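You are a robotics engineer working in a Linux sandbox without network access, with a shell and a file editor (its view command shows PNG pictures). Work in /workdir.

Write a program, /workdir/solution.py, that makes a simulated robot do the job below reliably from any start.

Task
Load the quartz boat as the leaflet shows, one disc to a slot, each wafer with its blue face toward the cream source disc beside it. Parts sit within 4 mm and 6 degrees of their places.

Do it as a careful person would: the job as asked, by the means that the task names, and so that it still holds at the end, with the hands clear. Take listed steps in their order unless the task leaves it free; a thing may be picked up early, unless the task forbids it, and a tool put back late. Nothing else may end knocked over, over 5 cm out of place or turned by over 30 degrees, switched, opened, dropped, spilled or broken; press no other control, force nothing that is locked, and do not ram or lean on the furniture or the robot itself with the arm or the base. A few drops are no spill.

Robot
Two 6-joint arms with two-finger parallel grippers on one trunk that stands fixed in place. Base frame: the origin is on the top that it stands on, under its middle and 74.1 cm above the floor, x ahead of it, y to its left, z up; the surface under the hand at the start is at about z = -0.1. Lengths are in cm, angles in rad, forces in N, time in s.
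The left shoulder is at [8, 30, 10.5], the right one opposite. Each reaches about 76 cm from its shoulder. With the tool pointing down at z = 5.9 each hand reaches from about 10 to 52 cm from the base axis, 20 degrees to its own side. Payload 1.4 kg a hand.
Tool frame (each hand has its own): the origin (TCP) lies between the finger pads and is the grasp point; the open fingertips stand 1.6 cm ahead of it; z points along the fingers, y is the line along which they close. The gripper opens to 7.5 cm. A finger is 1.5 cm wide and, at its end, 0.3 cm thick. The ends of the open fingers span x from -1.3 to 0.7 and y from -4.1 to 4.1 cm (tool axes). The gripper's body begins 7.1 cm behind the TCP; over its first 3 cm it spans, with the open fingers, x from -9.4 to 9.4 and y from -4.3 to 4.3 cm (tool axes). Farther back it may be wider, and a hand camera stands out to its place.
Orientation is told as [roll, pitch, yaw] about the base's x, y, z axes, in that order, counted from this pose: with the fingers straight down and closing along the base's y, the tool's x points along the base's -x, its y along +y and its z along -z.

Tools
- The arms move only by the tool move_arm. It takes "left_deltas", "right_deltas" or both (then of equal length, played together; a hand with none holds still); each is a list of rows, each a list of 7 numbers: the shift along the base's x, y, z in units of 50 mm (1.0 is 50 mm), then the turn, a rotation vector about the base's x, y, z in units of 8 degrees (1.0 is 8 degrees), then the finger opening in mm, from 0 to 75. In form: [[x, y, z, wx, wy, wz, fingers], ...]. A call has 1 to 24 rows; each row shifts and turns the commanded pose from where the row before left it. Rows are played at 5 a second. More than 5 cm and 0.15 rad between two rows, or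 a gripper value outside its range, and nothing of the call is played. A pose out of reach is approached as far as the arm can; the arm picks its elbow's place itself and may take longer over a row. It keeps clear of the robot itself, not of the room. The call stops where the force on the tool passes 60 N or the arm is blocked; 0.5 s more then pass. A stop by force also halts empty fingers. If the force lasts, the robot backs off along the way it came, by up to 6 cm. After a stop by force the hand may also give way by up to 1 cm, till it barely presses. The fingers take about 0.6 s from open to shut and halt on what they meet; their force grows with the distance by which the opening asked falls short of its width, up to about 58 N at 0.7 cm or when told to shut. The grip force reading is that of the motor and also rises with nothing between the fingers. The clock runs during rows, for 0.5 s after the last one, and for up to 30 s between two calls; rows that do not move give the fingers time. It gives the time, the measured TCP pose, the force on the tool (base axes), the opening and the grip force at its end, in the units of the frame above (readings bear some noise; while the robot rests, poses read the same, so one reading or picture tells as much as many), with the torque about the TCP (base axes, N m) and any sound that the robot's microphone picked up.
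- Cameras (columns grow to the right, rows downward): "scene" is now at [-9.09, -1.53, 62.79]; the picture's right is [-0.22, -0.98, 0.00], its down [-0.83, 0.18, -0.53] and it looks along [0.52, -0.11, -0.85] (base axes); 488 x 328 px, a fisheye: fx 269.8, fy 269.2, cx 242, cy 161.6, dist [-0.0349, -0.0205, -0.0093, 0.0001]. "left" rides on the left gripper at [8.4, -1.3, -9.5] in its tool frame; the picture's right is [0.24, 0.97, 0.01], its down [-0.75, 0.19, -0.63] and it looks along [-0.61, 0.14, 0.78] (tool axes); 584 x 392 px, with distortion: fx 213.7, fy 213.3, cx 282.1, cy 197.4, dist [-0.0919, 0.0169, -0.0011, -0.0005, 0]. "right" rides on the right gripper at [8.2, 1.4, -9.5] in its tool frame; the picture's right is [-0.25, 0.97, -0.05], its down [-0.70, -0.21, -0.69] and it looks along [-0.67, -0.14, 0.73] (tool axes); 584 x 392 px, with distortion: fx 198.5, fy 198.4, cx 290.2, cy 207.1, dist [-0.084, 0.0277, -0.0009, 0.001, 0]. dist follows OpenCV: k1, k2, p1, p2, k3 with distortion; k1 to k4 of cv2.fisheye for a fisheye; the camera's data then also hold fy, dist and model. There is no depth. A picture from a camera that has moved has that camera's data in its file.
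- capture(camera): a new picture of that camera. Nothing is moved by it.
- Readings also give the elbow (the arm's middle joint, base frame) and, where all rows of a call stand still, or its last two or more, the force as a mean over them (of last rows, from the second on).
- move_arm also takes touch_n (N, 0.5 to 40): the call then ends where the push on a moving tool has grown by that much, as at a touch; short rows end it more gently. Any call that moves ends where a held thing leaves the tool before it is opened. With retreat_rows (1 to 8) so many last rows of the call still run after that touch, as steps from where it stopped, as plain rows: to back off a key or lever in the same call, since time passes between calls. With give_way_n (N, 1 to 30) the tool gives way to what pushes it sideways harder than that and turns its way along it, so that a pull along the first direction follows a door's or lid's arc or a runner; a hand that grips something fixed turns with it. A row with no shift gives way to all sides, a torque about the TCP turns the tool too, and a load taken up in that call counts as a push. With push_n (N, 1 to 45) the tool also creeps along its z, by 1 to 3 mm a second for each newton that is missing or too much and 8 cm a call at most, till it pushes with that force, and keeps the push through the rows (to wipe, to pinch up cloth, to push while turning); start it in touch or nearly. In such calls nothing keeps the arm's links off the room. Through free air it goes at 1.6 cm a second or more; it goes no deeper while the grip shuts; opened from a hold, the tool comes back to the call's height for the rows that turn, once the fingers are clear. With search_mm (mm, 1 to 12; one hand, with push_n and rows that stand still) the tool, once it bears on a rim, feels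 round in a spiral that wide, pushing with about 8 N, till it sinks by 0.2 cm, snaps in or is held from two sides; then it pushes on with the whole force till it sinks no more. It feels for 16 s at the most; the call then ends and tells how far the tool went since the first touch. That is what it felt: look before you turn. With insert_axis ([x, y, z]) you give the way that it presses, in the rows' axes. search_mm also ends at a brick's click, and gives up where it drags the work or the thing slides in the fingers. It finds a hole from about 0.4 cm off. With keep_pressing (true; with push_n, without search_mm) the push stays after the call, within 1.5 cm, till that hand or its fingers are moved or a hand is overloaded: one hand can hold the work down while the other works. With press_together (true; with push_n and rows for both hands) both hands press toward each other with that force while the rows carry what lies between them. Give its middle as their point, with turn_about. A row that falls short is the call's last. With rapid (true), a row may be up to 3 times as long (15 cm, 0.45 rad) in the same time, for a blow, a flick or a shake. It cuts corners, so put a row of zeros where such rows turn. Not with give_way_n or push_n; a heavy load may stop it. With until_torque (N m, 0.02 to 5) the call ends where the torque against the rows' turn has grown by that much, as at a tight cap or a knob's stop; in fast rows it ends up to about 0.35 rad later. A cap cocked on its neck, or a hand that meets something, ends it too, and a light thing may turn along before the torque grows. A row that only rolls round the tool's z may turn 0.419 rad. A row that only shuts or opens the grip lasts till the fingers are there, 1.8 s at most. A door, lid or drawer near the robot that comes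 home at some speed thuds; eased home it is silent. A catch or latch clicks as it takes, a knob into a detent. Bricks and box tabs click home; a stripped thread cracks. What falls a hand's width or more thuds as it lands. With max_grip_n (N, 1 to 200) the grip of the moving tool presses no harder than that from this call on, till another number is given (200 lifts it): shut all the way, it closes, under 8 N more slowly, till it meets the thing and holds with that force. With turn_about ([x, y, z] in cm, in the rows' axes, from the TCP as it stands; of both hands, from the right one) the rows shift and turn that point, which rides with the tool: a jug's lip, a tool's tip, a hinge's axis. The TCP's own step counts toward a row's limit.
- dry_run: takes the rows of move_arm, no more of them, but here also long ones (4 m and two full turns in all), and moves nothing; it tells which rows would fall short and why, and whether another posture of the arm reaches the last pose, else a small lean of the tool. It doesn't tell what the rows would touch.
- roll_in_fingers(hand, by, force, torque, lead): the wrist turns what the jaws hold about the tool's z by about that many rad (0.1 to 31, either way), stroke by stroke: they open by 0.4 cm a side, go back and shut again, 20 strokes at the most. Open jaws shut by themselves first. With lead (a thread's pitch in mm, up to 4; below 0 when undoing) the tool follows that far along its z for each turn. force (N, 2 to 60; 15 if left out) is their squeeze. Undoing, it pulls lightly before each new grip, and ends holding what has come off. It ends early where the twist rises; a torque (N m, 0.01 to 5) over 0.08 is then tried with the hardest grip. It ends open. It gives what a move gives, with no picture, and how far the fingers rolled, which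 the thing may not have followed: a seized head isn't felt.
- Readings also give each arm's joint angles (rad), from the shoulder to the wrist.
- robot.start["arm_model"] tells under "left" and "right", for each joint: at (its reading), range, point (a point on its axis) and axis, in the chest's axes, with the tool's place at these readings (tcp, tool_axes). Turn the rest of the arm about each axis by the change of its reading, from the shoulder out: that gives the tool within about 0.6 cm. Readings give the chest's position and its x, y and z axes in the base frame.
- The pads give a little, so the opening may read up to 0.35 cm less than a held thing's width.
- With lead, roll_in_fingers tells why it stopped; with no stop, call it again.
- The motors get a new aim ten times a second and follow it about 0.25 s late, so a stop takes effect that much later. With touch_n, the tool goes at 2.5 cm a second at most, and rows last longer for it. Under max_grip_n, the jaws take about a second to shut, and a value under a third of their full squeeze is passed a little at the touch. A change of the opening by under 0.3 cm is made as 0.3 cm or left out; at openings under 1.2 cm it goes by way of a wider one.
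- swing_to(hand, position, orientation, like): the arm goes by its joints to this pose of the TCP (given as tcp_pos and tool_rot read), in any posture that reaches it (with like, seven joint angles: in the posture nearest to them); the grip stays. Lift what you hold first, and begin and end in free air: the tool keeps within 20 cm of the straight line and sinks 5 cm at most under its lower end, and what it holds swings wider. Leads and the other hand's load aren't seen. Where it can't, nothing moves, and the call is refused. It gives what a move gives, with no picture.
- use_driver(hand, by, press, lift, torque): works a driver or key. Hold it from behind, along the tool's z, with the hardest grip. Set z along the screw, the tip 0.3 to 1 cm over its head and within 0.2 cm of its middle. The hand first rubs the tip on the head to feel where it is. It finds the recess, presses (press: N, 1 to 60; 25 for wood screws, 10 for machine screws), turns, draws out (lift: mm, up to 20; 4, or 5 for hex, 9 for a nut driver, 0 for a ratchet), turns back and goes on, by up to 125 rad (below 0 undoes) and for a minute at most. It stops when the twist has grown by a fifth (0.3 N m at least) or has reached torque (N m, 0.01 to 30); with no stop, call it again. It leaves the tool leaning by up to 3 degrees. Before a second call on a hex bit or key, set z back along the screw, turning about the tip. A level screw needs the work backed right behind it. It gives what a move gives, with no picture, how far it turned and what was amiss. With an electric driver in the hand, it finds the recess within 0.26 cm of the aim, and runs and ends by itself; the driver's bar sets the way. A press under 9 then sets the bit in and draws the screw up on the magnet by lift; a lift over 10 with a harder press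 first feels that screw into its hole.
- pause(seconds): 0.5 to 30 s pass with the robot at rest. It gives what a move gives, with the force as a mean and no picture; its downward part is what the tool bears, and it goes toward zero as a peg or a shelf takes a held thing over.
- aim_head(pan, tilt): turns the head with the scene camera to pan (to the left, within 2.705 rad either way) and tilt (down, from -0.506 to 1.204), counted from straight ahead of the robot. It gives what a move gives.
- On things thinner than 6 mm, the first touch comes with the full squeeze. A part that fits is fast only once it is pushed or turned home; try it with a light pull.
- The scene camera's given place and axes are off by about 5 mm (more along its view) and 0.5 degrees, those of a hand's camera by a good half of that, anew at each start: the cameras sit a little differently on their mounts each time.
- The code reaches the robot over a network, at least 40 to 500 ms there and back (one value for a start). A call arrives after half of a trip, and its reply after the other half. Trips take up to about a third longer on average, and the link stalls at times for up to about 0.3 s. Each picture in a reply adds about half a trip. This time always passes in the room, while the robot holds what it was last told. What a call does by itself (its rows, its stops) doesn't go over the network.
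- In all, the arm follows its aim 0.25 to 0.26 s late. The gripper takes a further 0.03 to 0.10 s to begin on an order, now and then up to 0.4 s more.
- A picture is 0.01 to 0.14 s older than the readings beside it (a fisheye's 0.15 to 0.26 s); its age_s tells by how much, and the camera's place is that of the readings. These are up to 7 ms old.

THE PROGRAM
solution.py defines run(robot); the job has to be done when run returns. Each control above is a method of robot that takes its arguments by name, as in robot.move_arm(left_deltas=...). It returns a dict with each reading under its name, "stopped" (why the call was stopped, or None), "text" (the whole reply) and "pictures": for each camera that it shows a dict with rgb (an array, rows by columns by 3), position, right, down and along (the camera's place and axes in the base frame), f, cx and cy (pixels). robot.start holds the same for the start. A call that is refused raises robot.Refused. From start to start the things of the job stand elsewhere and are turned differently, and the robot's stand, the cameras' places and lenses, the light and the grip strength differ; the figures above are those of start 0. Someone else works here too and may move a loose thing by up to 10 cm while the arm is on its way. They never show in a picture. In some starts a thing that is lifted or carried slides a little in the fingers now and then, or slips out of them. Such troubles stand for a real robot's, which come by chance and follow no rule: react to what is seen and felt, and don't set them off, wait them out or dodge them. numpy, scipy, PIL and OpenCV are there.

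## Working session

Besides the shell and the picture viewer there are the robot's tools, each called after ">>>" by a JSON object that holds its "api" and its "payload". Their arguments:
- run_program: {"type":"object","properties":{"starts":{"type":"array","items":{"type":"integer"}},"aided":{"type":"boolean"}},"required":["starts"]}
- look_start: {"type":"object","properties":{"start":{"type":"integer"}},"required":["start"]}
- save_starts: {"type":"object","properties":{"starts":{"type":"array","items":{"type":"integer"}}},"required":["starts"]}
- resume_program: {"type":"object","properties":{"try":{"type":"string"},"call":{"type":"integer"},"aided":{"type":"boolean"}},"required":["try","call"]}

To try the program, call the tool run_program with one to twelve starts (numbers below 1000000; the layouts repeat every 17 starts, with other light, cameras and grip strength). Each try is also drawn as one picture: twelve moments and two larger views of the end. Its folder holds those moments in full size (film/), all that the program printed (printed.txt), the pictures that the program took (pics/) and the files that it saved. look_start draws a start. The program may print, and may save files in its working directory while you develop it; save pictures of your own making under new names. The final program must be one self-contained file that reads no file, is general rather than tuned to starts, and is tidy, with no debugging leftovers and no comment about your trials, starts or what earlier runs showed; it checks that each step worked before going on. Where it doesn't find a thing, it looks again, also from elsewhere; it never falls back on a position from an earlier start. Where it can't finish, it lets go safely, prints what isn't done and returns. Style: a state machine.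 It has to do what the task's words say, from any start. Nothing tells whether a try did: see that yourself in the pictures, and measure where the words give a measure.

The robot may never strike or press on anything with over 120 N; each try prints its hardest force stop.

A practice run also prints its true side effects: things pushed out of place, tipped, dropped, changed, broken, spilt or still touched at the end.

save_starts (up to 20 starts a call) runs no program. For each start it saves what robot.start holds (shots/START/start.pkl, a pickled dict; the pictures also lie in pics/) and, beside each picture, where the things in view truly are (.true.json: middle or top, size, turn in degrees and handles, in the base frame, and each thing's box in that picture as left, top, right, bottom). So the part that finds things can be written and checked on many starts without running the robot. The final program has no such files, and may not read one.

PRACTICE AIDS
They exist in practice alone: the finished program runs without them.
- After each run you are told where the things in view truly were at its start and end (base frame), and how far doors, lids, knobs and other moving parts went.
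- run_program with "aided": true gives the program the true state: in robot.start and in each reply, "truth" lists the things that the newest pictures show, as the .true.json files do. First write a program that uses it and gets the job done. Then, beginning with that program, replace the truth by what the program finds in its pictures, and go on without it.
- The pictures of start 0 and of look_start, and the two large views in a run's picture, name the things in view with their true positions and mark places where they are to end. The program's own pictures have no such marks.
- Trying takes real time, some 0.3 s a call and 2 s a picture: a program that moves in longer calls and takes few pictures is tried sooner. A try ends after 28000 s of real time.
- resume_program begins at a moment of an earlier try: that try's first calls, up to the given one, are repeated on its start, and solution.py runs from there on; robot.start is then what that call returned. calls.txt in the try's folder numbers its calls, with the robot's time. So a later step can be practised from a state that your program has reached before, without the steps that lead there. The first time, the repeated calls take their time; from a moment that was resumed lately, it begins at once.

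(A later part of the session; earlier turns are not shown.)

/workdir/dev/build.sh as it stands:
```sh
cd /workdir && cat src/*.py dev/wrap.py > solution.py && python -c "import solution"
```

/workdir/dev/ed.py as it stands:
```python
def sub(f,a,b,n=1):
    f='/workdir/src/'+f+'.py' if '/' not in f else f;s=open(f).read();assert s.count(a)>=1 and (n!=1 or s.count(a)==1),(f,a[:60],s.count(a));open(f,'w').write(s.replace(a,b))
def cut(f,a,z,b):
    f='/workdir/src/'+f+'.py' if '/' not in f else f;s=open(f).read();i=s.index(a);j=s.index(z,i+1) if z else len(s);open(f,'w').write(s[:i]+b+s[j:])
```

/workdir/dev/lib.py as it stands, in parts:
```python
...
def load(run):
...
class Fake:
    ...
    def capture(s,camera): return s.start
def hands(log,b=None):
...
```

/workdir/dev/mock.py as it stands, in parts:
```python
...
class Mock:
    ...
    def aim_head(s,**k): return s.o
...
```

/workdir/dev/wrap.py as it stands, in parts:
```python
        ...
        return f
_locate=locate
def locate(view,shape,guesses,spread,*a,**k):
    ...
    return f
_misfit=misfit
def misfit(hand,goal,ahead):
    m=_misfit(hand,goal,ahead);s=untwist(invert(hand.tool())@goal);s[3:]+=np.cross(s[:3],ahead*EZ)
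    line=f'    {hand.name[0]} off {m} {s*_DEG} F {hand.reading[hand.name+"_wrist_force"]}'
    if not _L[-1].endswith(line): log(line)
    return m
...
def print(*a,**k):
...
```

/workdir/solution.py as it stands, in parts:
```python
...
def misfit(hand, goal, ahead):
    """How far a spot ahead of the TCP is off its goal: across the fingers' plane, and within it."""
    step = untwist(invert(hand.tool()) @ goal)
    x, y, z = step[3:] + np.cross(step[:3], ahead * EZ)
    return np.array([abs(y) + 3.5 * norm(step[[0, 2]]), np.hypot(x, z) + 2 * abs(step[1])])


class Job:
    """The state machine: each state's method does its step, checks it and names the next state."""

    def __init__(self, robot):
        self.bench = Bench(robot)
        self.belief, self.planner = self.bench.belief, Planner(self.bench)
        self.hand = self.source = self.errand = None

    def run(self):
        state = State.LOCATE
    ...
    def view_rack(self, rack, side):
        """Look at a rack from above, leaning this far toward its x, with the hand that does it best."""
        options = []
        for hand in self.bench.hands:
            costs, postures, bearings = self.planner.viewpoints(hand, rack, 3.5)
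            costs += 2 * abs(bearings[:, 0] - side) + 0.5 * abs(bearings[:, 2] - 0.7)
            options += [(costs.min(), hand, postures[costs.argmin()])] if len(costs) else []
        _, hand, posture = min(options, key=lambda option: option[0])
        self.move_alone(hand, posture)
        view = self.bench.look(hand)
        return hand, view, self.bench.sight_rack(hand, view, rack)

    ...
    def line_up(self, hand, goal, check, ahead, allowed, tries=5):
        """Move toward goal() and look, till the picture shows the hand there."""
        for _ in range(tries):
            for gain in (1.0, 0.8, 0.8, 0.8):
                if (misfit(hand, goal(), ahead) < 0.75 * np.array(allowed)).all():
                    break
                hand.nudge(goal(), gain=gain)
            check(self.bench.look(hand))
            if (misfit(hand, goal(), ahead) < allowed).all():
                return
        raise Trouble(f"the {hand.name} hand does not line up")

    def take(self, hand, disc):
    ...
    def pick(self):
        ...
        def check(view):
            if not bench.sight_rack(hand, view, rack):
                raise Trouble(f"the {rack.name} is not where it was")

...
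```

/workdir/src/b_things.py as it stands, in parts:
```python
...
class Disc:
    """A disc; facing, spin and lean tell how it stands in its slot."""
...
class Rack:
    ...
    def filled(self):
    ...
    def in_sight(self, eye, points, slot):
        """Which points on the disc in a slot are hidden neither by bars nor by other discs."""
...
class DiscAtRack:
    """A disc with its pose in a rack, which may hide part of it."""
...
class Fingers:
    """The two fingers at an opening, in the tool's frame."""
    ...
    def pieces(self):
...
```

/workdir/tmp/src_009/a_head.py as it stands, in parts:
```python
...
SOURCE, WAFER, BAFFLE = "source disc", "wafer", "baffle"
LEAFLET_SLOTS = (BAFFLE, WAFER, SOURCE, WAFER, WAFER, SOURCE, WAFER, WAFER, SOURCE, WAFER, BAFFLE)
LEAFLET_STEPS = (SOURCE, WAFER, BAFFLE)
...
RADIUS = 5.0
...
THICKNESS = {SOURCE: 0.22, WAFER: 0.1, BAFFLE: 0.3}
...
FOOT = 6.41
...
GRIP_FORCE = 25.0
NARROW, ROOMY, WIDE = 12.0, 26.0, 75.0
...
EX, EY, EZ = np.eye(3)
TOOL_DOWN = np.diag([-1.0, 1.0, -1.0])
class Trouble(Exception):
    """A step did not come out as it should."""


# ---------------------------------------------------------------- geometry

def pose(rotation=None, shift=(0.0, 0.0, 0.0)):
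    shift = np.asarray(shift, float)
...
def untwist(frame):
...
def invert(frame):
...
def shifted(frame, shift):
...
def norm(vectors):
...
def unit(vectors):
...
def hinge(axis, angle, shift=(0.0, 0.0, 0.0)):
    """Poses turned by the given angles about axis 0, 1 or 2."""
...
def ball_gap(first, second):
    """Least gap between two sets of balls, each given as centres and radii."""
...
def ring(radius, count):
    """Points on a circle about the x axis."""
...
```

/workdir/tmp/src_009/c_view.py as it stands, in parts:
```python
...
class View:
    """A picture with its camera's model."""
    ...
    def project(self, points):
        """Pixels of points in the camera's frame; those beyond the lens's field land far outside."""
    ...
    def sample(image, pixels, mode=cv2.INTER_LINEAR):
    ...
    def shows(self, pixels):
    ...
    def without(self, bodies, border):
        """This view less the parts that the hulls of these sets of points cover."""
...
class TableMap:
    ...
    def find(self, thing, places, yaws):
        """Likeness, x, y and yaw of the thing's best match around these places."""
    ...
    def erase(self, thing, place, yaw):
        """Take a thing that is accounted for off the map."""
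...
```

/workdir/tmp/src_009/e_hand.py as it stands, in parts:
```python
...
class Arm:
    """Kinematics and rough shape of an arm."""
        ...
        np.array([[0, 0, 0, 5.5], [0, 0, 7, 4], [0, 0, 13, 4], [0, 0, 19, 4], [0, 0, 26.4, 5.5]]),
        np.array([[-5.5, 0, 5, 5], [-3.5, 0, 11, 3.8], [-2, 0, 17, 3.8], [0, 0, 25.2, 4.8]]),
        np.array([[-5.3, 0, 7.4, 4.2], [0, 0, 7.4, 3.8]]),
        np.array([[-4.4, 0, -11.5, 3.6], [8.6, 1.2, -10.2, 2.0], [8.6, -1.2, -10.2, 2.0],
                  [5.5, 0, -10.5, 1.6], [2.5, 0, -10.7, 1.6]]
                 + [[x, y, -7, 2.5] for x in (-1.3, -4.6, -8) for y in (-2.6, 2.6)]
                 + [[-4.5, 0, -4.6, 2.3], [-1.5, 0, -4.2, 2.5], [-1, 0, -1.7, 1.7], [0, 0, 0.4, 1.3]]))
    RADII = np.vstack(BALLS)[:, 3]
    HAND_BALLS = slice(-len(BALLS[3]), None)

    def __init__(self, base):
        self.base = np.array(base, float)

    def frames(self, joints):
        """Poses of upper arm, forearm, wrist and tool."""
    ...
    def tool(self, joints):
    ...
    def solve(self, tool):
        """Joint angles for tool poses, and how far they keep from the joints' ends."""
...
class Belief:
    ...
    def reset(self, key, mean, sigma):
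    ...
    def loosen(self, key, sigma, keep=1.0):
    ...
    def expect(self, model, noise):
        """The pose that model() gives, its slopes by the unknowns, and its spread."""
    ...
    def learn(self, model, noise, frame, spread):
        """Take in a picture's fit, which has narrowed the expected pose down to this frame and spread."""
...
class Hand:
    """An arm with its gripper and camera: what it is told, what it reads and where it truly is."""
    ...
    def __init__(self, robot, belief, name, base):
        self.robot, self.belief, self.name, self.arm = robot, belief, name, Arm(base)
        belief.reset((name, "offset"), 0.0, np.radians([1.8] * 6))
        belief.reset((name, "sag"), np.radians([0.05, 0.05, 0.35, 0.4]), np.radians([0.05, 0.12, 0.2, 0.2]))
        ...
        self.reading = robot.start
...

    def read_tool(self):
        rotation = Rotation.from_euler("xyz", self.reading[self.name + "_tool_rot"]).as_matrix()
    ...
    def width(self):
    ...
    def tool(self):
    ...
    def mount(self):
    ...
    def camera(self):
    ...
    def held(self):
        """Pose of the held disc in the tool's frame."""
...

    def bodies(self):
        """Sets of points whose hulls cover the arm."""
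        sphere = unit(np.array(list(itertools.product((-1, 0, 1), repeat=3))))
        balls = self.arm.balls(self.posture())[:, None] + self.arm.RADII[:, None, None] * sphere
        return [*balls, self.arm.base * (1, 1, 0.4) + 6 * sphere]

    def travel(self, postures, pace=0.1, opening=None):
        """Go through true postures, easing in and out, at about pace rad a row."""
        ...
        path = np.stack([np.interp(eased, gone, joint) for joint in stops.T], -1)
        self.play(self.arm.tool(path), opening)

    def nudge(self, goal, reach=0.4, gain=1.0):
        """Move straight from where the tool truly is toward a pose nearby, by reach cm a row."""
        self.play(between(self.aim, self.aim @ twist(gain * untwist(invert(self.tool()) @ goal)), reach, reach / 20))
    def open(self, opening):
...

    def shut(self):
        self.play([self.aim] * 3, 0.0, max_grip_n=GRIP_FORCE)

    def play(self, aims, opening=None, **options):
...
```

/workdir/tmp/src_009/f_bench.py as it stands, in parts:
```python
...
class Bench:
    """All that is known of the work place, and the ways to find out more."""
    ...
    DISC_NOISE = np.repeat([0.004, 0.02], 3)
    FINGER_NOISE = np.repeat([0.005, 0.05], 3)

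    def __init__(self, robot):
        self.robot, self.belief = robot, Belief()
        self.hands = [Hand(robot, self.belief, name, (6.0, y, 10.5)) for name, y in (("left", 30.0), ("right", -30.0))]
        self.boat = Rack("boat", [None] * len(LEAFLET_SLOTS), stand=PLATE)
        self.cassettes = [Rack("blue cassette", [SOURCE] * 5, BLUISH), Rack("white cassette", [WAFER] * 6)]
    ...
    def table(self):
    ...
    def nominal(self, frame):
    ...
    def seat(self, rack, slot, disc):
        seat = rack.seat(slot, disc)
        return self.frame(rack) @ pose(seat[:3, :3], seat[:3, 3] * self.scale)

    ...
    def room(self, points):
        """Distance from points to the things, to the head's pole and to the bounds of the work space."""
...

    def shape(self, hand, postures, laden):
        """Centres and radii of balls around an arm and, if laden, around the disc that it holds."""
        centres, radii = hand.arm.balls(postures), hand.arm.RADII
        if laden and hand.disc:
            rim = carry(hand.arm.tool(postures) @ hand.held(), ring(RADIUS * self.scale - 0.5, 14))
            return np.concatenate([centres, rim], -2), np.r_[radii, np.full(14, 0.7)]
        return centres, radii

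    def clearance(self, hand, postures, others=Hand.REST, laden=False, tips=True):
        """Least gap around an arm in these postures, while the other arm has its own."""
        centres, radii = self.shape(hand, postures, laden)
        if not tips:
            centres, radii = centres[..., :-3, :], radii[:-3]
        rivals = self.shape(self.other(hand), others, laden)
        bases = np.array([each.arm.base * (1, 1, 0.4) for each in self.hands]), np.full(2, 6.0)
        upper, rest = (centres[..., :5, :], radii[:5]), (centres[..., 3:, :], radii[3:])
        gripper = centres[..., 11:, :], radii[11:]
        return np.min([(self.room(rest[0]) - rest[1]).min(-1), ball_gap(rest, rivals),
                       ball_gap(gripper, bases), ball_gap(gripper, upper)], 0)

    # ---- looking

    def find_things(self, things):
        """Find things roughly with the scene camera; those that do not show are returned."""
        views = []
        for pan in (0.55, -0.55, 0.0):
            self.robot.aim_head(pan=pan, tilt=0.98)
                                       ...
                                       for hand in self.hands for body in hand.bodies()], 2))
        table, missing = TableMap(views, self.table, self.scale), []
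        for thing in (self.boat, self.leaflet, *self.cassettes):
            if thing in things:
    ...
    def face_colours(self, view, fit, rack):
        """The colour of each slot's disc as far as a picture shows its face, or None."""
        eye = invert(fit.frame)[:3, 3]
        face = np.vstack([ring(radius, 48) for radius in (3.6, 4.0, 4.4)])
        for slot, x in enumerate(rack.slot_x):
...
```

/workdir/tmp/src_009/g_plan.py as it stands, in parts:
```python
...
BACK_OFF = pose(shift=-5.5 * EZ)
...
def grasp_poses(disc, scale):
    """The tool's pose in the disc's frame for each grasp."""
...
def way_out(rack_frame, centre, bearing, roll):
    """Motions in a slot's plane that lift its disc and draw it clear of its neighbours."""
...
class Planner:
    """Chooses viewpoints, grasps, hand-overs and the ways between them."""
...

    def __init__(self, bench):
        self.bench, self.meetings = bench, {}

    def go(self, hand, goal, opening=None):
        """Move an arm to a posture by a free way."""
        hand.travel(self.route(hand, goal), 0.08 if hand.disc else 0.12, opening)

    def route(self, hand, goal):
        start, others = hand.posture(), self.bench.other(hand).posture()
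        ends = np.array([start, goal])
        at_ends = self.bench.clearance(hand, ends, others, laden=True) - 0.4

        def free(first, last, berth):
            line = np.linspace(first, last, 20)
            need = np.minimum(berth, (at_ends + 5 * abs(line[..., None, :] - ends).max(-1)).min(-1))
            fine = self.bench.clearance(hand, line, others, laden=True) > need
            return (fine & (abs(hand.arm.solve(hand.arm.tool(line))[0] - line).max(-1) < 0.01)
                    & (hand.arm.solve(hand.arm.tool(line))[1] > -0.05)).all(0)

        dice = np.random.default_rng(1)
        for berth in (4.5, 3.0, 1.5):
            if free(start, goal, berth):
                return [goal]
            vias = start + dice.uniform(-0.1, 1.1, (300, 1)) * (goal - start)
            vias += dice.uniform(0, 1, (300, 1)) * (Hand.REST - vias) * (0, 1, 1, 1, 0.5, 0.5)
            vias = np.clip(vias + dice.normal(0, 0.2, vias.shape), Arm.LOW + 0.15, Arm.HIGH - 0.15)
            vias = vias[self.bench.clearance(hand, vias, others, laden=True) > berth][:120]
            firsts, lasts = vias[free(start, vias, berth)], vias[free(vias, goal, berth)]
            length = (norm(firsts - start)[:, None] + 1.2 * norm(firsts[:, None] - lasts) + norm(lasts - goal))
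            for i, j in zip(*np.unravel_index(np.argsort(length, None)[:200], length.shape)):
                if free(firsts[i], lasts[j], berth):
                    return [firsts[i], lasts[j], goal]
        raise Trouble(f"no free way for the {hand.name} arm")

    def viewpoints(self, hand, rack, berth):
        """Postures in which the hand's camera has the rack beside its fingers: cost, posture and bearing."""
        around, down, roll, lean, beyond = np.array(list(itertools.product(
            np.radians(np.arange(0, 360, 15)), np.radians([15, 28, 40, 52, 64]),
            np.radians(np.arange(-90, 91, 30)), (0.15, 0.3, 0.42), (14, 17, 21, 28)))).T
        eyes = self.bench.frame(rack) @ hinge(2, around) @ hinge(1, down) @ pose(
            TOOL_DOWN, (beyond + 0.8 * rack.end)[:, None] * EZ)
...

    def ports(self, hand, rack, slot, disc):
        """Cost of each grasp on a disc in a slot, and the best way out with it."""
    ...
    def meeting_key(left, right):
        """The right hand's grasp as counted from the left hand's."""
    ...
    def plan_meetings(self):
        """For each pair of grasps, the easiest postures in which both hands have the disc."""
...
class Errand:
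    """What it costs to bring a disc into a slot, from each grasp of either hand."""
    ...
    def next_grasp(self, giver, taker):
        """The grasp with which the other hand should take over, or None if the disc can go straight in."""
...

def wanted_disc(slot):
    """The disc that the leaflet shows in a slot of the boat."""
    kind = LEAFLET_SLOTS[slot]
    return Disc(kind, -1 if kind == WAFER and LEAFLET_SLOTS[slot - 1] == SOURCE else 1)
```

```bash
cd /workdir && export OMP_NUM_THREADS=1 OPENBLAS_NUM_THREADS=1; python - <<'E'
exec(open('dev/ed.py').read())
sub('a_head','''    """A step did not come out as it should."""
''','''    """A step did not come out as it should."""


class Misfit(Trouble):
    """A hand did not get to its goal, though all things were seen where they were expected."""
''')
# ---- hand
cut('e_hand','''        belief.reset((name, "offset")''','''    def read_tool''','''        self.forget_errors()
        self.reading = robot.start
        self.aim, self.opening = self.read_tool(), min(WIDE, 10 * self.width())
        self.bracket = invert(self.aim) @ self.look().frame
        self.joints = self.arm.solve(self.aim)[0]
        self.load = self.arm.load(self.joints)
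        self.disc = self.grasp = self.hold = self.way_out = None

    def forget_errors(self):
        self.surveyed = False
        for part, mean, sigma in (("offset", 0.0, np.radians([1.8] * 6)),
                                  ("sag", np.radians([0.05, 0.05, 0.35, 0.4]), np.radians([0.05, 0.12, 0.2, 0.2])),
                                  ("play", 0.0, self.PLAY),
                                  ("mount", 0.0, [0.006, 0.006, 0.006, 0.25, 0.25, 0.45])):
            self.belief.reset((self.name, part), mean, sigma)

''')
sub('e_hand','''    def bodies(self):
        """Sets of points whose hulls cover the arm."""
        sphere = unit(np.array(list(itertools.product((-1, 0, 1), repeat=3))))
        balls = self.arm.balls(self.posture())[:, None] + self.arm.RADII[:, None, None] * sphere
        return [*balls, self.arm.base * (1, 1, 0.4) + 6 * sphere]
''','''    def bodies(self):
        """Sets of points whose hulls cover the arm."""
        sphere = unit(np.array(list(itertools.product((-1, 0, 1), repeat=3))))
        balls = self.arm.balls(self.posture())[:, None] + self.arm.RADII[:, None, None] * sphere
        fingers = [carry(self.tool(), piece) for piece in Fingers(self.width()).pieces()]
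        return [*balls[:Arm.TIPS], *fingers, self.arm.base * (1, 1, 0.4) + 6 * sphere]
''')
sub('e_hand','''    HAND_BALLS = slice(-len(BALLS[3]), None)
''','''    TIPS = -3
''')
sub('e_hand','''        self.play(self.arm.tool(path), opening)
''','''        self.play(self.arm.tool(path), opening)
        if norm((self.aim - self.read_tool())[:3, 3]) > 1.0:
            self.aim = self.read_tool()
''')
sub('e_hand','''    def shut(self):
        self.play([self.aim] * 3, 0.0, max_grip_n=GRIP_FORCE)
''','''    def take(self, disc, hold):
        """Shut on a disc that has this pose in the tool's frame."""
        self.play([self.aim] * 3, 0.0, max_grip_n=GRIP_FORCE)
        self.disc, self.hold = disc, hold
        self.belief.reset((self.name, "grip"), 0.0, [0.006, 0.015, 0.006, 0.15, 0.04, 0.15])

    def release(self, opening):
        self.open(opening)
        self.disc = None
''')
# ---- bench
sub('f_bench','''    FINGER_NOISE = np.repeat([0.005, 0.05], 3)
''','''    FINGER_NOISE = np.repeat([0.005, 0.05], 3)
    # How far a rack may be shoved, a disc may slide in the fingers, and a disc may stand off its seat.
    SHOVE = np.array([0.5, 0.5, 0.04])
    SLIDE = np.array([0.003, 0.06, 0.003, 0.3, 0.0, 0.3])
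    SLACK = np.array([0.08, 0.02, 0.015, 0.1, 0.04, 0.04])
''')
cut('f_bench','    def shape(self','    # ---- looking','''    def shape(self, hand, postures, laden):
        """Centres and radii of balls around an arm and, if laden, around the disc that it holds."""
        centres, radii = hand.arm.balls(postures), hand.arm.RADII
        if laden and hand.disc:
            rim = carry(hand.arm.tool(postures) @ hand.held(), ring(RADIUS * self.scale - 0.5, 14))
            return np.concatenate([centres, rim], -2), np.r_[radii, np.full(14, 0.7)]
        return centres, radii

    def clearance(self, hand, postures, others=Hand.REST, laden=False, tips=True):
        """Least gap around an arm in these postures, while the other arm has its own."""
        centres, radii = self.shape(hand, postures, laden)
        if not tips:
            centres, radii = centres[..., :Arm.TIPS, :], radii[:Arm.TIPS]
        rivals = self.shape(self.other(hand), others, laden)
        bases = np.array([each.arm.base * (1, 1, 0.4) for each in self.hands]), np.full(2, 6.0)
        upper, rest = (centres[..., :5, :], radii[:5]), (centres[..., 3:, :], radii[3:])
        gripper = centres[..., 11:, :], radii[11:]
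        return np.min([(self.room(rest[0]) - rest[1]).min(-1), ball_gap(rest, rivals),
                       ball_gap(gripper, bases), ball_gap(gripper, upper)], 0)

    def headroom(self, hand, postures):
        """How far an arm and its disc stay above the top of a rack, wherever that may have been put."""
        centres, radii = self.shape(hand, postures, laden=True)
        return (centres[..., 5:, 2] - radii[5:]).min(-1) - self.table - self.scale * (FOOT + RADIUS)

''')
cut('f_bench','    def find_things','        table, missing','''    def find_things(self):
        """Find the racks and the leaflet roughly with the scene camera; those that do not show are returned."""
        things, views = [self.boat, self.leaflet, *self.cassettes], []
        for pan in (0.55, -0.55, 0.0):
            self.robot.aim_head(pan=pan, tilt=0.98)
            view = View(self.robot.capture(camera="scene")["pictures"]["scene"])
            views.append(view.without([carry(invert(view.frame), body)
                                       for hand in self.hands for body in hand.bodies()], 2))
''')
cut('f_bench','        for thing in (self.boat, self.leaflet, *self.cassettes):','',
'''        for thing in things:
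            places = list(itertools.product((17.0, 42.0), np.arange(-50.0, 51, 25)))
            yaws = np.radians(np.arange(-180, 0, 10))
            if thing is self.leaflet:
                places = carry(self.frame(self.boat), [(-10, 18, 0), (10, 18, 0)])[:, :2]
                yaws = self.belief[self.boat.name][2] + np.radians(np.arange(-40, 41, 10))
            likeness, *place = table.find(thing, places, yaws)
            if likeness > 0.45:
                self.belief.reset(thing.name, place, [1.0, 1.0, 0.035] if thing is self.boat else [1.3, 1.3, 0.12])
                table.erase(thing, np.array(place[:2]), place[2])
            elif thing is self.boat:
                return things
            else:
                missing.append(thing)
        return missing

    def look(self, hand):
        """A picture from a hand's camera, less its fingers and the other arm."""
        fingers = [carry(invert(hand.mount()), piece) for piece in Fingers(hand.width()).pieces()]
        other = [carry(invert(hand.camera()), body) for body in self.other(hand).bodies()]
        return hand.look().without(fingers, 3).without(other, 2)

    def sight(self, view, shape, model, noise, least_support, jump=None):
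        """Fit a shape to a picture where the model expects it, or where a jump has put it, and learn from the fit."""
        guess, slopes, spread = self.belief.expect(model, noise)
        fit = near = locate(view, shape, guess, spread)
        if jump and near.merit < 0.8 * near.count:
            key, sigma = jump
            effect = slopes[:, self.belief.spans[key]] * sigma
            far = locate(view, shape, guess, spread + effect @ effect.T)
            fit = far if far.merit > near.merit + 8 else near
        if fit.support < least_support or fit.count < 20:
            return None
        if fit is not near:
            self.belief.loosen(*jump)
        self.belief.learn(model, noise, fit.frame, fit.spread)
        return fit

    def sight_fingers(self, hand, view):
        return self.sight(View(view.picture), Fingers(hand.width()), lambda: invert(hand.mount()),
                          self.FINGER_NOISE, 0.6)

    def sight_rack(self, hand, view, rack):
        rims = np.vstack([ring(RADIUS * self.scale, 24) + side * EX for side in (-0.2, 0.2)])
        view = view.without([carry(invert(hand.camera()) @ holder.tool() @ holder.held(), rims)
                             for holder in self.hands if holder.disc], 4)
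        self.belief.loosen(rack.name, 0.01 * self.SHOVE)
        fit = self.sight(view, rack, lambda: self.nominal(invert(hand.camera()) @ self.frame(rack)),
                         self.RACK_NOISE, 0.55, (rack.name, self.SHOVE))
        for slot in rack.filled() if fit else ():
            rack.discs[slot].lean += fit.leans[slot]
        return fit

    def sight_disc(self, hand, view, holder, rack=None):
        """Measure with a hand's camera how a disc lies in its own fingers or in the other hand's."""
        def frame():
            return holder.tool() @ holder.held()

        shape = DiscAtRack(holder.disc, rack, self.nominal(invert(self.frame(rack)) @ frame())) if rack else holder.disc
        self.belief.loosen((holder.name, "grip"), 0.1 * self.SLIDE + [0.002, 0, 0.002, 0, 0, 0])
        return self.sight(view, shape, lambda: self.nominal(invert(hand.camera()) @ frame()),
                          self.DISC_NOISE, 0.55, ((holder.name, "grip"), self.SLIDE))

    def examine(self, view, fit, rack, slot, disc):
        """How well a picture of a rack bears out a disc in a slot, the spin that it shows, and that spin's weight."""
        seat = rack.seat(slot, disc)
        own = locate(view, DiscAtRack(disc, rack, seat, slot), fit.frame @ seat, np.diag(self.SLACK ** 2))
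        return own.support, disc.spin + disc.facing * untwist(invert(own.guess) @ own.frame)[0], 1 / own.spread[0, 0]

    @staticmethod
    def face_colour(view, fit, rack, slot):
        """The side from which a picture shows a slot's disc and its colour as a share of white, if it shows."""
        eye = invert(fit.frame)[:3, 3]
        face = np.vstack([ring(radius, 48) for radius in (3.6, 4.0, 4.4)])
        points = face[face[:, 2] > -1] + rack.slot_x[slot] * EX
        pixels = view.project(carry(fit.frame, points))
        seen = rack.in_sight(eye, points, slot) & view.shows(pixels) & (abs(unit(eye - points)[:, 0]) > 0.25)
        if seen.sum() >= 4:
            white = np.percentile(view.colour[::4, ::4], 90, (0, 1))
            yield int(np.sign(eye[0] - points[0, 0])), np.median(view.sample(view.colour, pixels[seen]), 0) / white

    def recognise(self, fits, rack, slot):
        """The disc that several pictures of a rack show in a slot, or None."""
        faces = [face for fit in fits for face in self.face_colour(fit.view, fit, rack, slot)]
        if not faces:
            raise Trouble(f"slot {slot + 1} of the {rack.name} is out of sight")
        blueness, side = max(((blue - red) / (blue + red + 0.1), side) for side, (red, _, blue) in faces)
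        light = np.median([colour.mean() for _, colour in faces]) > 0.36
        disc = Disc(WAFER, side) if blueness > 0.21 else Disc(SOURCE if light else BAFFLE)
        disc.lean = rack.discs[slot].lean if rack.discs[slot] else 0.0
        support, spin, weight = np.array([self.examine(fit.view, fit, rack, slot, disc) for fit in fits]).T
        disc.spin = np.average(spin, weights=weight) if disc.kind == WAFER else 0.0
        return disc if np.median(support) > 0.55 else None
''')
sub('f_bench','''    def examine(self, view, fit, rack, slot, disc):''','''    def examine(self, fit, slot, disc):''')
sub('f_bench','''        seat = rack.seat(slot, disc)
        own = locate(view, DiscAtRack(disc, rack, seat, slot)''','''        seat = fit.shape.seat(slot, disc)
        own = locate(fit.view, DiscAtRack(disc, fit.shape, seat, slot)''')
sub('f_bench','def face_colour(view, fit, rack, slot):','def face_colour(fit, slot):')
sub('f_bench','''        eye = invert(fit.frame)[:3, 3]
        face =''','''        view, rack, eye = fit.view, fit.shape, invert(fit.frame)[:3, 3]
        face =''')
sub('f_bench','self.face_colour(fit.view, fit, rack, slot)','self.face_colour(fit, slot)')
sub('f_bench','self.examine(fit.view, fit, rack, slot, disc)','self.examine(fit, slot, disc)')
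# ---- planner
cut('g_plan','''    def __init__(self, bench):''','    def ports(','''    def __init__(self, bench):
        self.bench, self.meetings, self.dice = bench, {}, np.random.default_rng(1)

    def go(self, hand, goal, opening=None):
        """Move an arm to a posture by a free way."""
        hand.travel(self.route(hand, goal), 0.08 if hand.disc else 0.12, opening)

    def rest(self, hand):
        if norm(hand.posture() - Hand.REST) > 0.2:
            self.go(hand, Hand.REST)

    def go_alone(self, hand, goal, opening=None):
        self.rest(self.bench.other(hand))
        self.go(hand, goal, opening)

    def route(self, hand, goal):
        bench, start, others = self.bench, hand.posture(), self.bench.other(hand).posture()

        def gaps(postures):
            return np.stack([bench.clearance(hand, postures, others, laden=True), bench.headroom(hand, postures) + 2], -1)

        def free(first, last, berth):
            line = np.linspace(first, last, 20)
            need = np.minimum(berth, (at_ends + 5 * abs(line[..., None, :] - ends).max(-1, keepdims=True)).min(-2))
            solved, margin = hand.arm.solve(hand.arm.tool(line))
            return ((gaps(line) > need).all(-1) & (abs(solved - line).max(-1) < 0.01) & (margin > -0.05)).all(0)

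        ends = np.array([start, goal])
        at_ends = gaps(ends) - (0.4, 1.5)
        for berth in (4.5, 3.0, 1.5):
            if free(start, goal, berth):
                return [goal]
            vias = start + self.dice.uniform(-0.1, 1.1, (300, 1)) * (goal - start)
            vias += self.dice.uniform(0, 1, (300, 1)) * (Hand.REST - vias) * (0, 1, 1, 1, 0.5, 0.5)
            vias = np.clip(vias + self.dice.normal(0, 0.2, vias.shape), Arm.LOW + 0.15, Arm.HIGH - 0.15)
            vias = vias[gaps(vias).min(-1) > berth][:120]
            firsts, lasts = vias[free(start, vias, berth)], vias[free(vias, goal, berth)]
            length = (norm(firsts - start)[:, None] + 1.2 * norm(firsts[:, None] - lasts) + norm(lasts - goal))
            for i, j in zip(*np.unravel_index(np.argsort(length, None)[:200], length.shape)):
                if free(firsts[i], lasts[j], berth):
                    return [firsts[i], lasts[j], goal]
        raise Trouble(f"no free way for the {hand.name} arm")

    def viewpoints(self, hand, target, size, berth):
        """Postures in which the hand's camera has a target beside its fingers: cost, posture and bearing."""
        around, down, roll, lean, beyond = np.array(list(itertools.product(
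            np.radians(np.arange(0, 360, 15)), np.radians([15, 28, 40, 52, 64]),
            np.radians(np.arange(-90, 91, 30)), (0.15, 0.3, 0.42), (14, 17, 21, 28)))).T
        eyes = target @ hinge(2, around) @ hinge(1, down) @ pose(TOOL_DOWN, (beyond + 0.8 * size)[:, None] * EZ)
        tools = eyes @ hinge(2, roll + np.pi) @ hinge(1, lean) @ pose(shift=-hand.mount()[:3, 3])
        postures, margin = hand.arm.solve(tools)
        good = np.flatnonzero(margin > 0.12)
        good = good[self.bench.headroom(hand, postures[good]) > 1.0]
        good = good[self.bench.clearance(hand, postures[good], laden=True) > berth]
        cost = np.maximum(0.3 - margin, 0) + 0.03 * abs(beyond - 17) + 0.05 * abs(roll) + abs(lean - 0.3)
        cost += self.dice.uniform(0, 0.1, len(cost))
        return cost[good], postures[good], unit(carry(invert(target), eyes[good, :3, 3]))

    def watchpoint(self, hand, disc_frame, others):
        """The posture from which a hand best sees the face of a disc that the other arm takes through its postures."""
        bench = self.bench
        costs, postures, bearings = self.viewpoints(hand, disc_frame, RADIUS, 3.5)
        gap = np.min([bench.clearance(hand, postures, posture, laden=True) for posture in others], 0)
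        eyes = carry(hand.arm.tool(postures), hand.mount()[:3, 3])
        sight_lines = np.linspace(eyes, disc_frame[:3, 3], 8, axis=1)[:, :6], np.linspace(1, 4, 6)
        aside = ball_gap(sight_lines, bench.shape(bench.other(hand), others[0], laden=False))
        costs += 4 * np.maximum(0.75 - abs(bearings[:, 0]), 0) + 0.3 * np.maximum(1 - aside, 0)
        if not (gap > 3.5).any():
            raise Trouble(f"the {hand.name} hand has no place to watch from")
        return postures[np.where(gap > 3.5, costs, np.inf).argmin()]

    def bare_spot(self, hand):
        """Postures over and at a free spot of the table, where the hand's disc touches down as flat as it can."""
        bench = self.bench
        tools = hand.arm.tool(self.dice.uniform(Arm.LOW, Arm.HIGH, (20000, 6)))
        discs = tools @ hand.held()
        rims = carry(discs, ring(RADIUS * bench.scale, 24))
        down = pose(shift=(bench.table + 0.2 - rims[..., 2].min(1))[:, None] * EZ) @ tools
        postures, margin = hand.arm.solve(np.array([shifted(down, 10 * EZ), down]))
        spots = discs[:, :3, 3] * (1, 1, 0) + (bench.table + 8) * EZ
        fine = (margin > 0.15).all(0) & (bench.clearance(hand, postures) > 1.0).all(0) & (bench.room(spots) > 7.9)
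        if not fine.any():
            raise Trouble("no free spot on the table")
        return postures[:, (abs(discs[:, 2, 0]) + fine).argmax()]

''')
cut('g_plan','def wanted_disc','','''def wanted_disc(slot):
    """The disc that the leaflet shows in a slot of the boat."""
    kind = LEAFLET_SLOTS[slot]
    return Disc(kind, -1 if kind == WAFER and LEAFLET_SLOTS[slot - 1] == SOURCE else 1)


def as_wanted(slot, disc):
    wanted = wanted_disc(slot)
    return (disc is not None and (disc.kind, disc.facing) == (wanted.kind, wanted.facing)
            and max(abs(disc.spin), abs(disc.lean)) < np.radians(4.0))


''')
E
cat > src/h_job.py <<'E'
# ---------------------------------------------------------------- the job

State = enum.Enum("State", "RISE LOCATE SURVEY IDENTIFY CHOOSE PICK CARRY HAND_OVER PLACE INSPECT "
                           "RECOVER LAY_DOWN FINISH DONE")


def misfit(hand, goal, ahead):
    """How far a spot ahead of the TCP is off its goal: across the fingers' plane, and within it."""
    step = untwist(invert(hand.tool()) @ goal)
    x, y, z = step[3:] + np.cross(step[:3], ahead * EZ)
    return np.array([abs(y) + 3.5 * norm(step[[0, 2]]), np.hypot(x, z) + 2 * abs(step[1])])


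class Job:
    """The state machine: each state's method does its step, checks it and names the next state."""
    PATIENCE = 7

    def __init__(self, robot):
        self.bench = Bench(robot)
        self.planner = Planner(self.bench)
        self.hand, self.source, self.errand, self.trouble = self.bench.hands[0], None, None, None
        self.setbacks = self.most_done = 0
        self.located = False

    def run(self):
        state = State.RISE
        while state is not State.DONE:
            try:
                state = getattr(self, state.name.lower())()
            except (Trouble, self.bench.robot.Refused) as trouble:
                print(f"Setback in {state.name}: {trouble}")
                self.trouble = trouble
                state = {State.LAY_DOWN: State.FINISH, State.FINISH: State.DONE}.get(state, State.RECOVER)

    # ---- getting to know the work place

    def rise(self):
        """Lift both arms out of the scene camera's way."""
        for hand in self.bench.hands:
            start = hand.posture()
            lifted = np.r_[start[0], max(start[1] - 0.25, Hand.REST[1]), start[2:]]
            hand.travel([lifted, np.r_[start[0], Hand.REST[1:]], Hand.REST], opening=WIDE)
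        return State.LOCATE

    def locate(self):
        """Find the things, with the arms turned elsewhere if they may hide one."""
        bench = self.bench
        missing = set(bench.find_things())
        for swing in (0.7, -0.5):
            if missing:
                for hand, side in zip(bench.hands, (1, -1)):
                    hand.travel([Hand.REST + (side * swing, 0, 0, 0, 0, 0)])
                missing &= set(bench.find_things())
                for hand in bench.hands:
                    hand.travel([Hand.REST])
        if missing:
            raise Trouble("not found: " + ", ".join(thing.name for thing in missing))
        self.located = True
        return State.SURVEY

    def survey(self):
        """Let each hand see its fingers and the boat from unlike postures, which tells the arm's errors."""
        bench, boat = self.bench, self.bench.boat
        for hand in bench.hands:
            visited, boat_seen, fingers_seen = [], 0, 0
            while not hand.surveyed:
                costs, postures, bearings = self.planner.viewpoints(hand, bench.frame(boat), boat.end,
                                                                    5.0 if boat_seen else 7.0)
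                if len(visited) == boat_seen + 3 or len(visited) == 10 or not len(costs):
                    hand.forget_errors()
                    raise Trouble(f"the {hand.name} hand does not make out the boat")
                costs += np.maximum(abs(bearings[:, 0]) - 0.4, 0)
                if visited:
                    costs -= np.minimum(norm(postures[:, None] - visited).min(1), 1.2)
                visited.append(postures[costs.argmin()])
                self.planner.go_alone(hand, visited[-1], None if hand.disc else WIDE)
                view = bench.look(hand)
                fingers_seen += bool(bench.sight_disc(hand, view, hand) if hand.disc else bench.sight_fingers(hand, view))
                boat_seen += bool(bench.sight_rack(hand, view, boat))
                hand.surveyed = boat_seen >= 6 and fingers_seen >= 2
        return State.IDENTIFY

    def identify(self):
        """See which disc stands in which slot, and which way round."""
        bench = self.bench
        for _ in range(2):
            for rack in bench.racks:
                self.take_stock(rack)
            discs = [disc for rack in bench.racks for disc in rack.discs] + [self.hand.disc]
            if sorted(disc.kind for disc in discs if disc) == sorted(LEAFLET_SLOTS):
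                break
        else:
            print("The discs in the racks are not all that the leaflet shows.")
        self.planner.plan_meetings()
        return State.CHOOSE

    def take_stock(self, rack):
        slant = 0.75 if rack is self.bench.boat else 0.6
        fits = [self.view_rack(rack, side) for side in (0.0, -slant, slant)]
        rack.discs = [self.bench.recognise(fits, rack, slot) for slot in range(len(rack.discs))]

    def view_rack(self, rack, side):
        """Look at a rack from above, leaning this far toward its x, with the hand that does it best."""
        bench, options, visited = self.bench, [], []
        for hand in bench.hands:
            costs, postures, bearings = self.planner.viewpoints(hand, bench.frame(rack), rack.end, 3.5)
            costs += 3 * abs(bearings[:, 0] - side) + 0.5 * abs(bearings[:, 2] - 0.7) + 0.3 * bool(hand.disc)
            options += zip(costs, itertools.repeat(hand), postures)
        for _, hand, posture in sorted(options, key=lambda option: option[0]):
            if len(visited) < 3 and all(norm(posture - other) > 0.6 for other in visited):
                visited.append(posture)
                self.planner.go_alone(hand, posture, None if hand.disc else NARROW)
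                fit = bench.sight_rack(hand, bench.look(hand), rack)
                if fit:
                    return fit
        raise Trouble(f"the {rack.name} is not where it was")

    # ---- moving the discs

    def open_slots(self):
        return [slot for slot, disc in enumerate(self.bench.boat.discs) if not as_wanted(slot, disc)]

    def choose(self):
        """Settle the next disc, its slot and its grasp, in the leaflet's order."""
        bench, boat, open_slots = self.bench, self.bench.boat, self.open_slots()
        if len(boat.discs) - len(open_slots) > self.most_done:
            self.most_done, self.setbacks = len(boat.discs) - len(open_slots), 0
        if self.hand.disc:
            return self.choose_for_held()
        if self.setbacks > self.PATIENCE:
            return State.FINISH
        for kind in LEAFLET_STEPS:
            sources = [(rack, slot) for rack in bench.racks for slot in rack.filled()
                       if rack.discs[slot].kind == kind and (rack is not boat or slot in open_slots)]
            errands = [Errand(self.planner, boat, slot, wanted_disc(slot))
                       for slot in open_slots if sources and LEAFLET_SLOTS[slot] == kind]
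            if not errands:
                continue
            ports = [[self.planner.ports(hand, rack, slot, rack.discs[slot])[0] for hand in bench.hands]
                     for rack, slot in sources]
            costs = np.array(ports)[:, None] + [[errand.to_go[hand] for hand in bench.hands] for errand in errands]
            costs[[[boat.discs[errand.slot] is not None and source != (boat, errand.slot) for errand in errands]
                   for source in sources]] = np.inf
            costs += self.setbacks * self.planner.dice.uniform(0, 0.3, costs.shape)
            for i, j in zip(*linear_sum_assignment(np.minimum(costs.min((2, 3)), 1e3))):
                if np.isfinite(costs[i, j]).any():
                    k, grasp = np.unravel_index(costs[i, j].argmin(), costs.shape[2:])
                    self.source, self.errand, self.hand = sources[i], errands[j], bench.hands[k]
                    self.hand.grasp = int(grasp)
                    return State.PICK
            raise Trouble(f"no {kind} can be brought to its slot")
        return State.INSPECT

    def choose_for_held(self):
        """Find the disc in hand its slot in the boat or, where that keeps failing, one in a cassette."""
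        bench, hand = self.bench, self.hand
        in_boat = [(bench.boat, slot, wanted_disc(slot)) for slot, kind in enumerate(LEAFLET_SLOTS)
                   if kind == hand.disc.kind and self.setbacks <= self.PATIENCE]
        aside = [(rack, slot, Disc(hand.disc.kind, facing))
                 for rack in bench.cassettes for slot in range(len(rack.discs)) for facing in (1, -1)]
        for places in (in_boat, aside):
            errands = [Errand(self.planner, rack, slot, disc) for rack, slot, disc in places if not rack.discs[slot]]
            costs = [errand.to_go[hand][hand.grasp] for errand in errands]
            if np.isfinite(costs).any():
                self.errand = errands[np.argmin(costs + self.setbacks * self.planner.dice.uniform(0, 0.5, len(costs)))]
                return State.CARRY
        raise Trouble(f"no slot within reach for the {hand.disc.kind}")

    def pick(self):
        """Straddle the disc's rim, grip it and draw it out in its own plane."""
        bench, hand, (rack, slot) = self.bench, self.hand, self.source
        disc = rack.discs[slot]
        way = self.planner.ports(hand, rack, slot, disc)[1][hand.grasp]
        on_rim = grasp_poses(disc, bench.scale)[hand.grasp]

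        def grasp():
            return bench.seat(rack, slot, disc) @ on_rim

        def path():
            return way_out(bench.frame(rack), bench.seat(rack, slot, disc)[:3, 3], *way) @ grasp()

        def check():
            if not bench.sight_rack(hand, bench.look(hand), rack):
                raise Trouble(f"the {rack.name} is not where it was")

        self.planner.go_alone(hand, hand.arm.solve(path()[1])[0], NARROW)
        check()
        hand.way_out = lambda: path()[:2]
        self.line_up(hand, lambda: shifted(grasp(), 1.5 * EZ) @ pose(shift=-1.5 * EZ), check, 1.0, (0.2, 0.4))
        self.line_up(hand, grasp, check, 1.0, (0.12, 0.2))
        hand.take(disc, invert(on_rim))
        rack.discs[slot], hand.way_out = None, path
        hand.nudge(path()[0], 0.3)
        self.holds(hand, rack)
        self.withdraw(hand)
        if not self.holds(hand, rack):
            raise Trouble(f"the {disc.kind} does not show in the {hand.name} hand")
        return State.CARRY

    def carry(self):
        straight = self.errand.next_grasp(self.hand, self.bench.other(self.hand)) is None
        return State.PLACE if straight else State.HAND_OVER

    def hand_over(self):
        """Pass the disc to the other hand, which turns it round or brings it within reach of its slot."""
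        bench, giver = self.bench, self.hand
        taker, disc = bench.other(giver), giver.disc
        taker.grasp = self.errand.next_grasp(giver, taker)
        postures = self.planner.meetings[self.planner.meeting_key(*(hand.grasp for hand in bench.hands))][1]
        on_rim = grasp_poses(disc, bench.scale)[taker.grasp]

        def grasp():
            return giver.tool() @ giver.held() @ on_rim

        def check():
            if not bench.sight_disc(taker, bench.look(taker), giver):
                raise Misfit(f"the {taker.name} hand does not see the {disc.kind} that it is to take")

        self.planner.go_alone(giver, postures[bench.hands.index(giver)])
        self.holds(giver)
        self.planner.go(taker, taker.arm.solve(grasp() @ BACK_OFF)[0], ROOMY)
        taker.way_out = lambda: np.array([grasp() @ BACK_OFF])
        self.line_up(taker, lambda: grasp() @ pose(shift=-3.0 * EZ), check, 1.0, (0.4, 0.5))
        self.line_up(taker, grasp, check, 1.0, (0.12, 0.2))
        taker.take(disc, invert(on_rim))
        if not self.holds(taker):
            taker.release(ROOMY)
            raise Misfit(f"the {taker.name} hand has missed the {disc.kind}")
        self.hand, taker.way_out, clear = taker, None, giver.tool() @ BACK_OFF
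        giver.way_out = lambda: np.array([clear])
        giver.release(ROOMY)
        self.withdraw(giver)
        if not self.holds(taker):
            raise Misfit(f"the {disc.kind} does not show in the {taker.name} hand")
        return State.CARRY

    def place(self):
        """Lower the disc into its grooves, seen edge on by its own hand and face on by the other."""
        bench, hand, errand = self.bench, self.hand, self.errand
        rack, slot, disc, watcher = errand.rack, errand.slot, hand.disc, bench.other(hand)
        costs, ways = errand.ports[hand]
        if disc.kind != WAFER:
            hand.grasp = int(costs.argmin())
            hand.hold = invert(grasp_poses(disc, bench.scale)[hand.grasp])

        def seat():
            return bench.seat(rack, slot, errand.wanted)

        def above(height):
            return lambda: shifted(seat(), height * EZ) @ invert(hand.held())

        def path():
            return way_out(bench.frame(rack), seat()[:3, 3], *ways[hand.grasp]) @ above(0.0)()

        def check(witnesses=(hand,)):
            rack_seen = disc_seen = False
            for viewer in (hand, watcher):
                view = bench.look(viewer)
                rack_seen |= bool(bench.sight_rack(viewer, view, rack)) and viewer in witnesses
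                disc_seen |= bool(bench.sight_disc(viewer, view, hand, rack))
            if not rack_seen:
                raise Trouble(f"the {rack.name} is not where it was")
            if not disc_seen:
                raise Trouble(f"the {disc.kind} does not show in the {hand.name} hand")

        postures = hand.arm.solve(np.array([above(0.0)(), *path()]))[0]
        self.planner.go_alone(hand, postures[-1])
        self.planner.go(watcher, self.planner.watchpoint(watcher, shifted(seat(), 2 * EZ), postures), NARROW)
        check(bench.hands)
        hand.way_out = path
        hand.travel(hand.arm.solve(path()[-2::-1])[0], 0.05)
        self.line_up(hand, above(1.6), check, 5.5, (0.11, 0.25))
        self.line_up(hand, above(0.6), check, 5.5, (0.14, 0.2))
        self.line_up(hand, above(0.1), check, 5.5, (0.16, 0.2))
        hand.release(NARROW)
        rack.discs[slot], hand.way_out = errand.wanted, lambda: path()[:3]
        hand.nudge(shifted(hand.tool(), 1.5 * EZ) @ pose(shift=-2.0 * EZ), 0.5)
        fits = [bench.sight_rack(hand, bench.look(hand), rack)]
        self.withdraw(hand)
        fits.append(bench.sight_rack(watcher, bench.look(watcher), rack))
        if not any(fit and bench.examine(fit, slot, errand.wanted)[0] > 0.55 for fit in fits):
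            raise Trouble(f"the {disc.kind} does not show in its slot")
        return State.CHOOSE

    def line_up(self, hand, goal, check, ahead, allowed):
        """Move toward goal() and look, till the pictures show the hand there; never push on what holds it up."""
        for _ in range(6):
            for gain in (1.0, 0.8, 0.8):
                if (misfit(hand, goal(), ahead) < 0.75 * np.array(allowed)).all() or hand.held_up():
                    break
                hand.nudge(goal(), gain=gain)
            check()
            if (misfit(hand, goal(), ahead) < allowed).all():
                return
            if hand.held_up():
                break
        raise Misfit(f"the {hand.name} hand does not line up")

    def holds(self, hand, rack=None):
        return bool(self.bench.sight_disc(hand, self.bench.look(hand), hand, rack))

    @staticmethod
    def withdraw(hand):
        """Go the rest of the way out of a rack or a hand-over."""
        if hand.way_out:
            path = hand.way_out()
            to_go = norm((np.array([hand.tool(), *path]) - path[-1])[:, :3, 3])
            path = path[to_go[1:] <= max(to_go[0] - 0.5, 0)]
            hand.nudge(path[0], 0.5)
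            if len(path) > 1:
                hand.travel(hand.arm.solve(path[1:])[0], 0.05)
            hand.way_out = None

    # ---- ending, and getting over setbacks

    def inspect(self):
        """Look the boat over from both ends; what is amiss is taken up again."""
        expected = self.open_slots()
        self.take_stock(self.bench.boat)
        if self.open_slots() != expected:
            raise Trouble("the boat is not loaded as it was thought to be")
        return State.FINISH

    def recover(self):
        """Get clear, make sure of what the hand holds, and start over from as far back as is needed."""
        bench, self.setbacks = self.bench, self.setbacks + 1
        if self.setbacks > self.PATIENCE + 2 * bool(self.hand.disc):
            return State.LAY_DOWN
        if not self.located:
            return State.RISE
        for hand in (bench.other(self.hand), self.hand):
            if hand.disc and hand is not self.hand or not hand.disc and hand.opening < NARROW:
                hand.release(NARROW)
            self.withdraw(hand)
            self.planner.rest(hand)
        if self.hand.disc and not self.still_holds(self.hand):
            print(f"The {self.hand.disc.kind} is no longer in the {self.hand.name} hand.")
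            self.hand.disc = None
        elif isinstance(self.trouble, Misfit) and self.setbacks % 2:
            return State.CHOOSE
        if self.setbacks == 4:
            for hand in bench.hands:
                hand.forget_errors()
        return State.LOCATE

    def still_holds(self, hand):
        """Look for the disc against several backgrounds."""
        sightings = 0
        for tilt in (0.9, 0.45, 0.0):
            hand.travel([Hand.REST + (0, 0, 0, tilt, 0, 0)])
            sightings += self.holds(hand)
        return sightings > 0

    def lay_down(self):
        """Set a disc that no slot would take down on the table."""
        for hand in self.bench.hands:
            self.withdraw(hand)
        if self.hand.disc:
            over, down = self.planner.bare_spot(self.hand)
            self.planner.go_alone(self.hand, over)
            self.hand.nudge(self.hand.arm.tool(down), 0.5)
            self.hand.release(ROOMY)
            self.hand.nudge(self.hand.tool() @ pose(shift=-2.5 * EZ), 0.2)
            self.hand.travel([over])
        return State.FINISH

    def finish(self):
        for slot in self.open_slots():
            print(f"Not done: slot {slot + 1} of the boat does not hold its {LEAFLET_SLOTS[slot]} as the leaflet shows.")
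        if not self.open_slots():
            print("The boat is loaded as the leaflet shows.")
        for hand in self.bench.hands if self.located else ():
            self.planner.rest(hand)
        return State.DONE


def run(robot):
    Job(robot).run()
E
python - <<'E'
exec(open('dev/ed.py').read())
cut('dev/wrap.py','_locate=locate','_misfit=misfit','''_locate=locate;_quiet=[0]
def locate(view,shape,guess,spread):
    f=_locate(view,shape,guess,spread);d=untwist(invert(guess)@f.frame);sh=getattr(shape,'disc',shape);nm=getattr(sh,'name',getattr(sh,'kind','fingers'));c=view.picture.get('call')
    if not _quiet[0]: log('  fit',_R.log[c][1].get('camera',' ')[0],nm,f.count,f'{f.support:.2f} m {f.merit:.0f} chi {np.sqrt(d@np.linalg.solve(spread,d)):.1f}',d*_DEG,*(('sd',np.sqrt(np.diag(f.spread))[[0,4,5]]*[57.3,1,1]) if nm in THICKNESS else ()))
    def dump(s): return {k:(dump(v) if k in('disc','rack') else [x and dump(x) for x in v] if k=='discs' else v) for k,v in s.__dict__.items() if k not in('bars','spots')}
    _F.append(dict(call=c,name=nm,frame=f.frame,marks=getattr(f,'marks',None),met=getattr(f,'met',None),guesses=[guess],spread=spread,support=f.support,count=f.count,post=f.spread,merit=f.merit,exam=_quiet[0],
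       hidden=np.packbits(view.hidden>.5),shape=dump(shape)))
    return f
_examine=Bench.examine;_recognise=Bench.recognise;_E=[]
def _ex(s,fit,slot,disc):
    _quiet[0]+=1;r=_examine(s,fit,slot,disc);_quiet[0]-=1;_E.append(f'{r[0]:.2f}'+(f'/{np.degrees(r[1]):.1f}' if disc.kind==WAFER else ''))
    if not _quiet[0]: log('  exam',_E.pop())
    return r
def _rec(s,fits,rack,slot):
    _quiet[0]+=1;_E.clear()
    try: d=_recognise(s,fits,rack,slot)
    finally: _quiet[0]-=1
    log('  rec',rack.name[:4],slot,d and (d.kind[0],d.facing),*_E,*[f'{sd}:{c.mean():.2f}/{(c[2]-c[0])/(c[2]+c[0]+.1):.2f}' for f in fits for sd,c in s.face_colour(f,slot)]);return d
Bench.examine=_ex;Bench.recognise=_rec
''')
sub('dev/wrap.py',''' F {hand.reading[hand.name+"_wrist_force"]}\'''',''' lag {norm((hand.aim-hand.read_tool())[:3,3]):.2f} F {norm(np.array(hand.reading[hand.name+"_wrist_force"])):.0f}\'''')
E
python - <<'E'
exec(open('dev/lib.py').read())
# lag of the reading behind the command after each call
for run in ('009_start9','009_start10','009_start15','009_start11','009_start14','009_start30'):
    log=pickle.load(open(f'runs/{run}/log.pkl','rb'));A={h:np.array(log[0][2][h+'_tcp_pos']) for h in('left','right')};D={h:[] for h in A}
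    for n,kw,o in log:
        for h in A:
            if h+'_deltas' in kw: A[h]=A[h]+5*np.sum(kw[h+'_deltas'],0)[:3];D[h].append(A[h]-o[h+'_tcp_pos'])
    for h in A: d=np.array(D[h]);m=np.median(d,0);print(run,h,m,np.percentile(norm(d),[50,90,99,100]),np.percentile(norm(d-m),[50,90,99,100]))
print(np.array(D['right'])[-16:].T)
E
```

```text
009_start9 left [-0.01 -0.04  0.08] [0.17 0.34 0.53 0.59] [0.17 0.27 0.46 0.52]
009_start9 right [ 0.02  0.08 -0.2 ] [0.27 0.52 0.65 0.69] [0.22 0.39 0.52 0.54]
009_start10 left [ 0.11 -0.09 -0.1 ] [0.26 0.51 0.7  0.9 ] [0.19 0.4  0.67 0.78]
009_start10 right [ 0.03  0.05 -0.04] [0.17 0.31 0.45 0.46] [0.16 0.27 0.49 0.51]
009_start15 left [-0.09 -0.12  0.15] [0.28 0.47 0.66 0.77] [0.21 0.34 0.48 0.57]
009_start15 right [ 0.19 -0.17  0.04] [0.32 0.65 0.8  0.87] [0.26 0.46 0.57 0.65]
009_start11 left [-0.11 -0.05  0.04] [0.18 0.32 0.48 0.5 ] [0.14 0.26 0.41 0.42]
009_start11 right [ 0.05 -0.   -0.03] [0.22 1.25 3.26 3.4 ] [0.21 1.26 3.28 3.42]
009_start14 left [-0.03  0.11  0.07] [0.21 0.4  0.61 0.71] [0.16 0.32 0.48 0.58]
009_start14 right [-0.02  0.01 -0.11] [0.19 0.33 0.95 1.01] [0.16 0.33 0.87 0.94]
009_start30 left [-0.    0.03  0.02] [0.13 0.28 0.31 0.31] [0.14 0.25 0.28 0.28]
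009_start30 right [ 0.08 -0.02  0.02] [0.21 2.49 2.97 3.02] [0.25 2.48 3.   3.05]
[[ 0.1   0.19  0.2   0.18  0.22  0.23  0.25  0.27  0.39  0.47  0.53  0.51 -0.21 -0.56 -0.49 -0.46]
 [ 0.08 -0.    0.03 -0.05 -0.19 -0.31 -0.46 -0.57 -0.78 -0.94 -1.06 -1.2  -1.26 -1.23 -1.39 -1.54]
 [ 0.15 -0.    0.03  0.06 -0.34 -0.66 -0.92 -1.17 -1.49 -1.72 -1.94 -2.18 -2.61 -2.7  -2.25 -1.97]]
```

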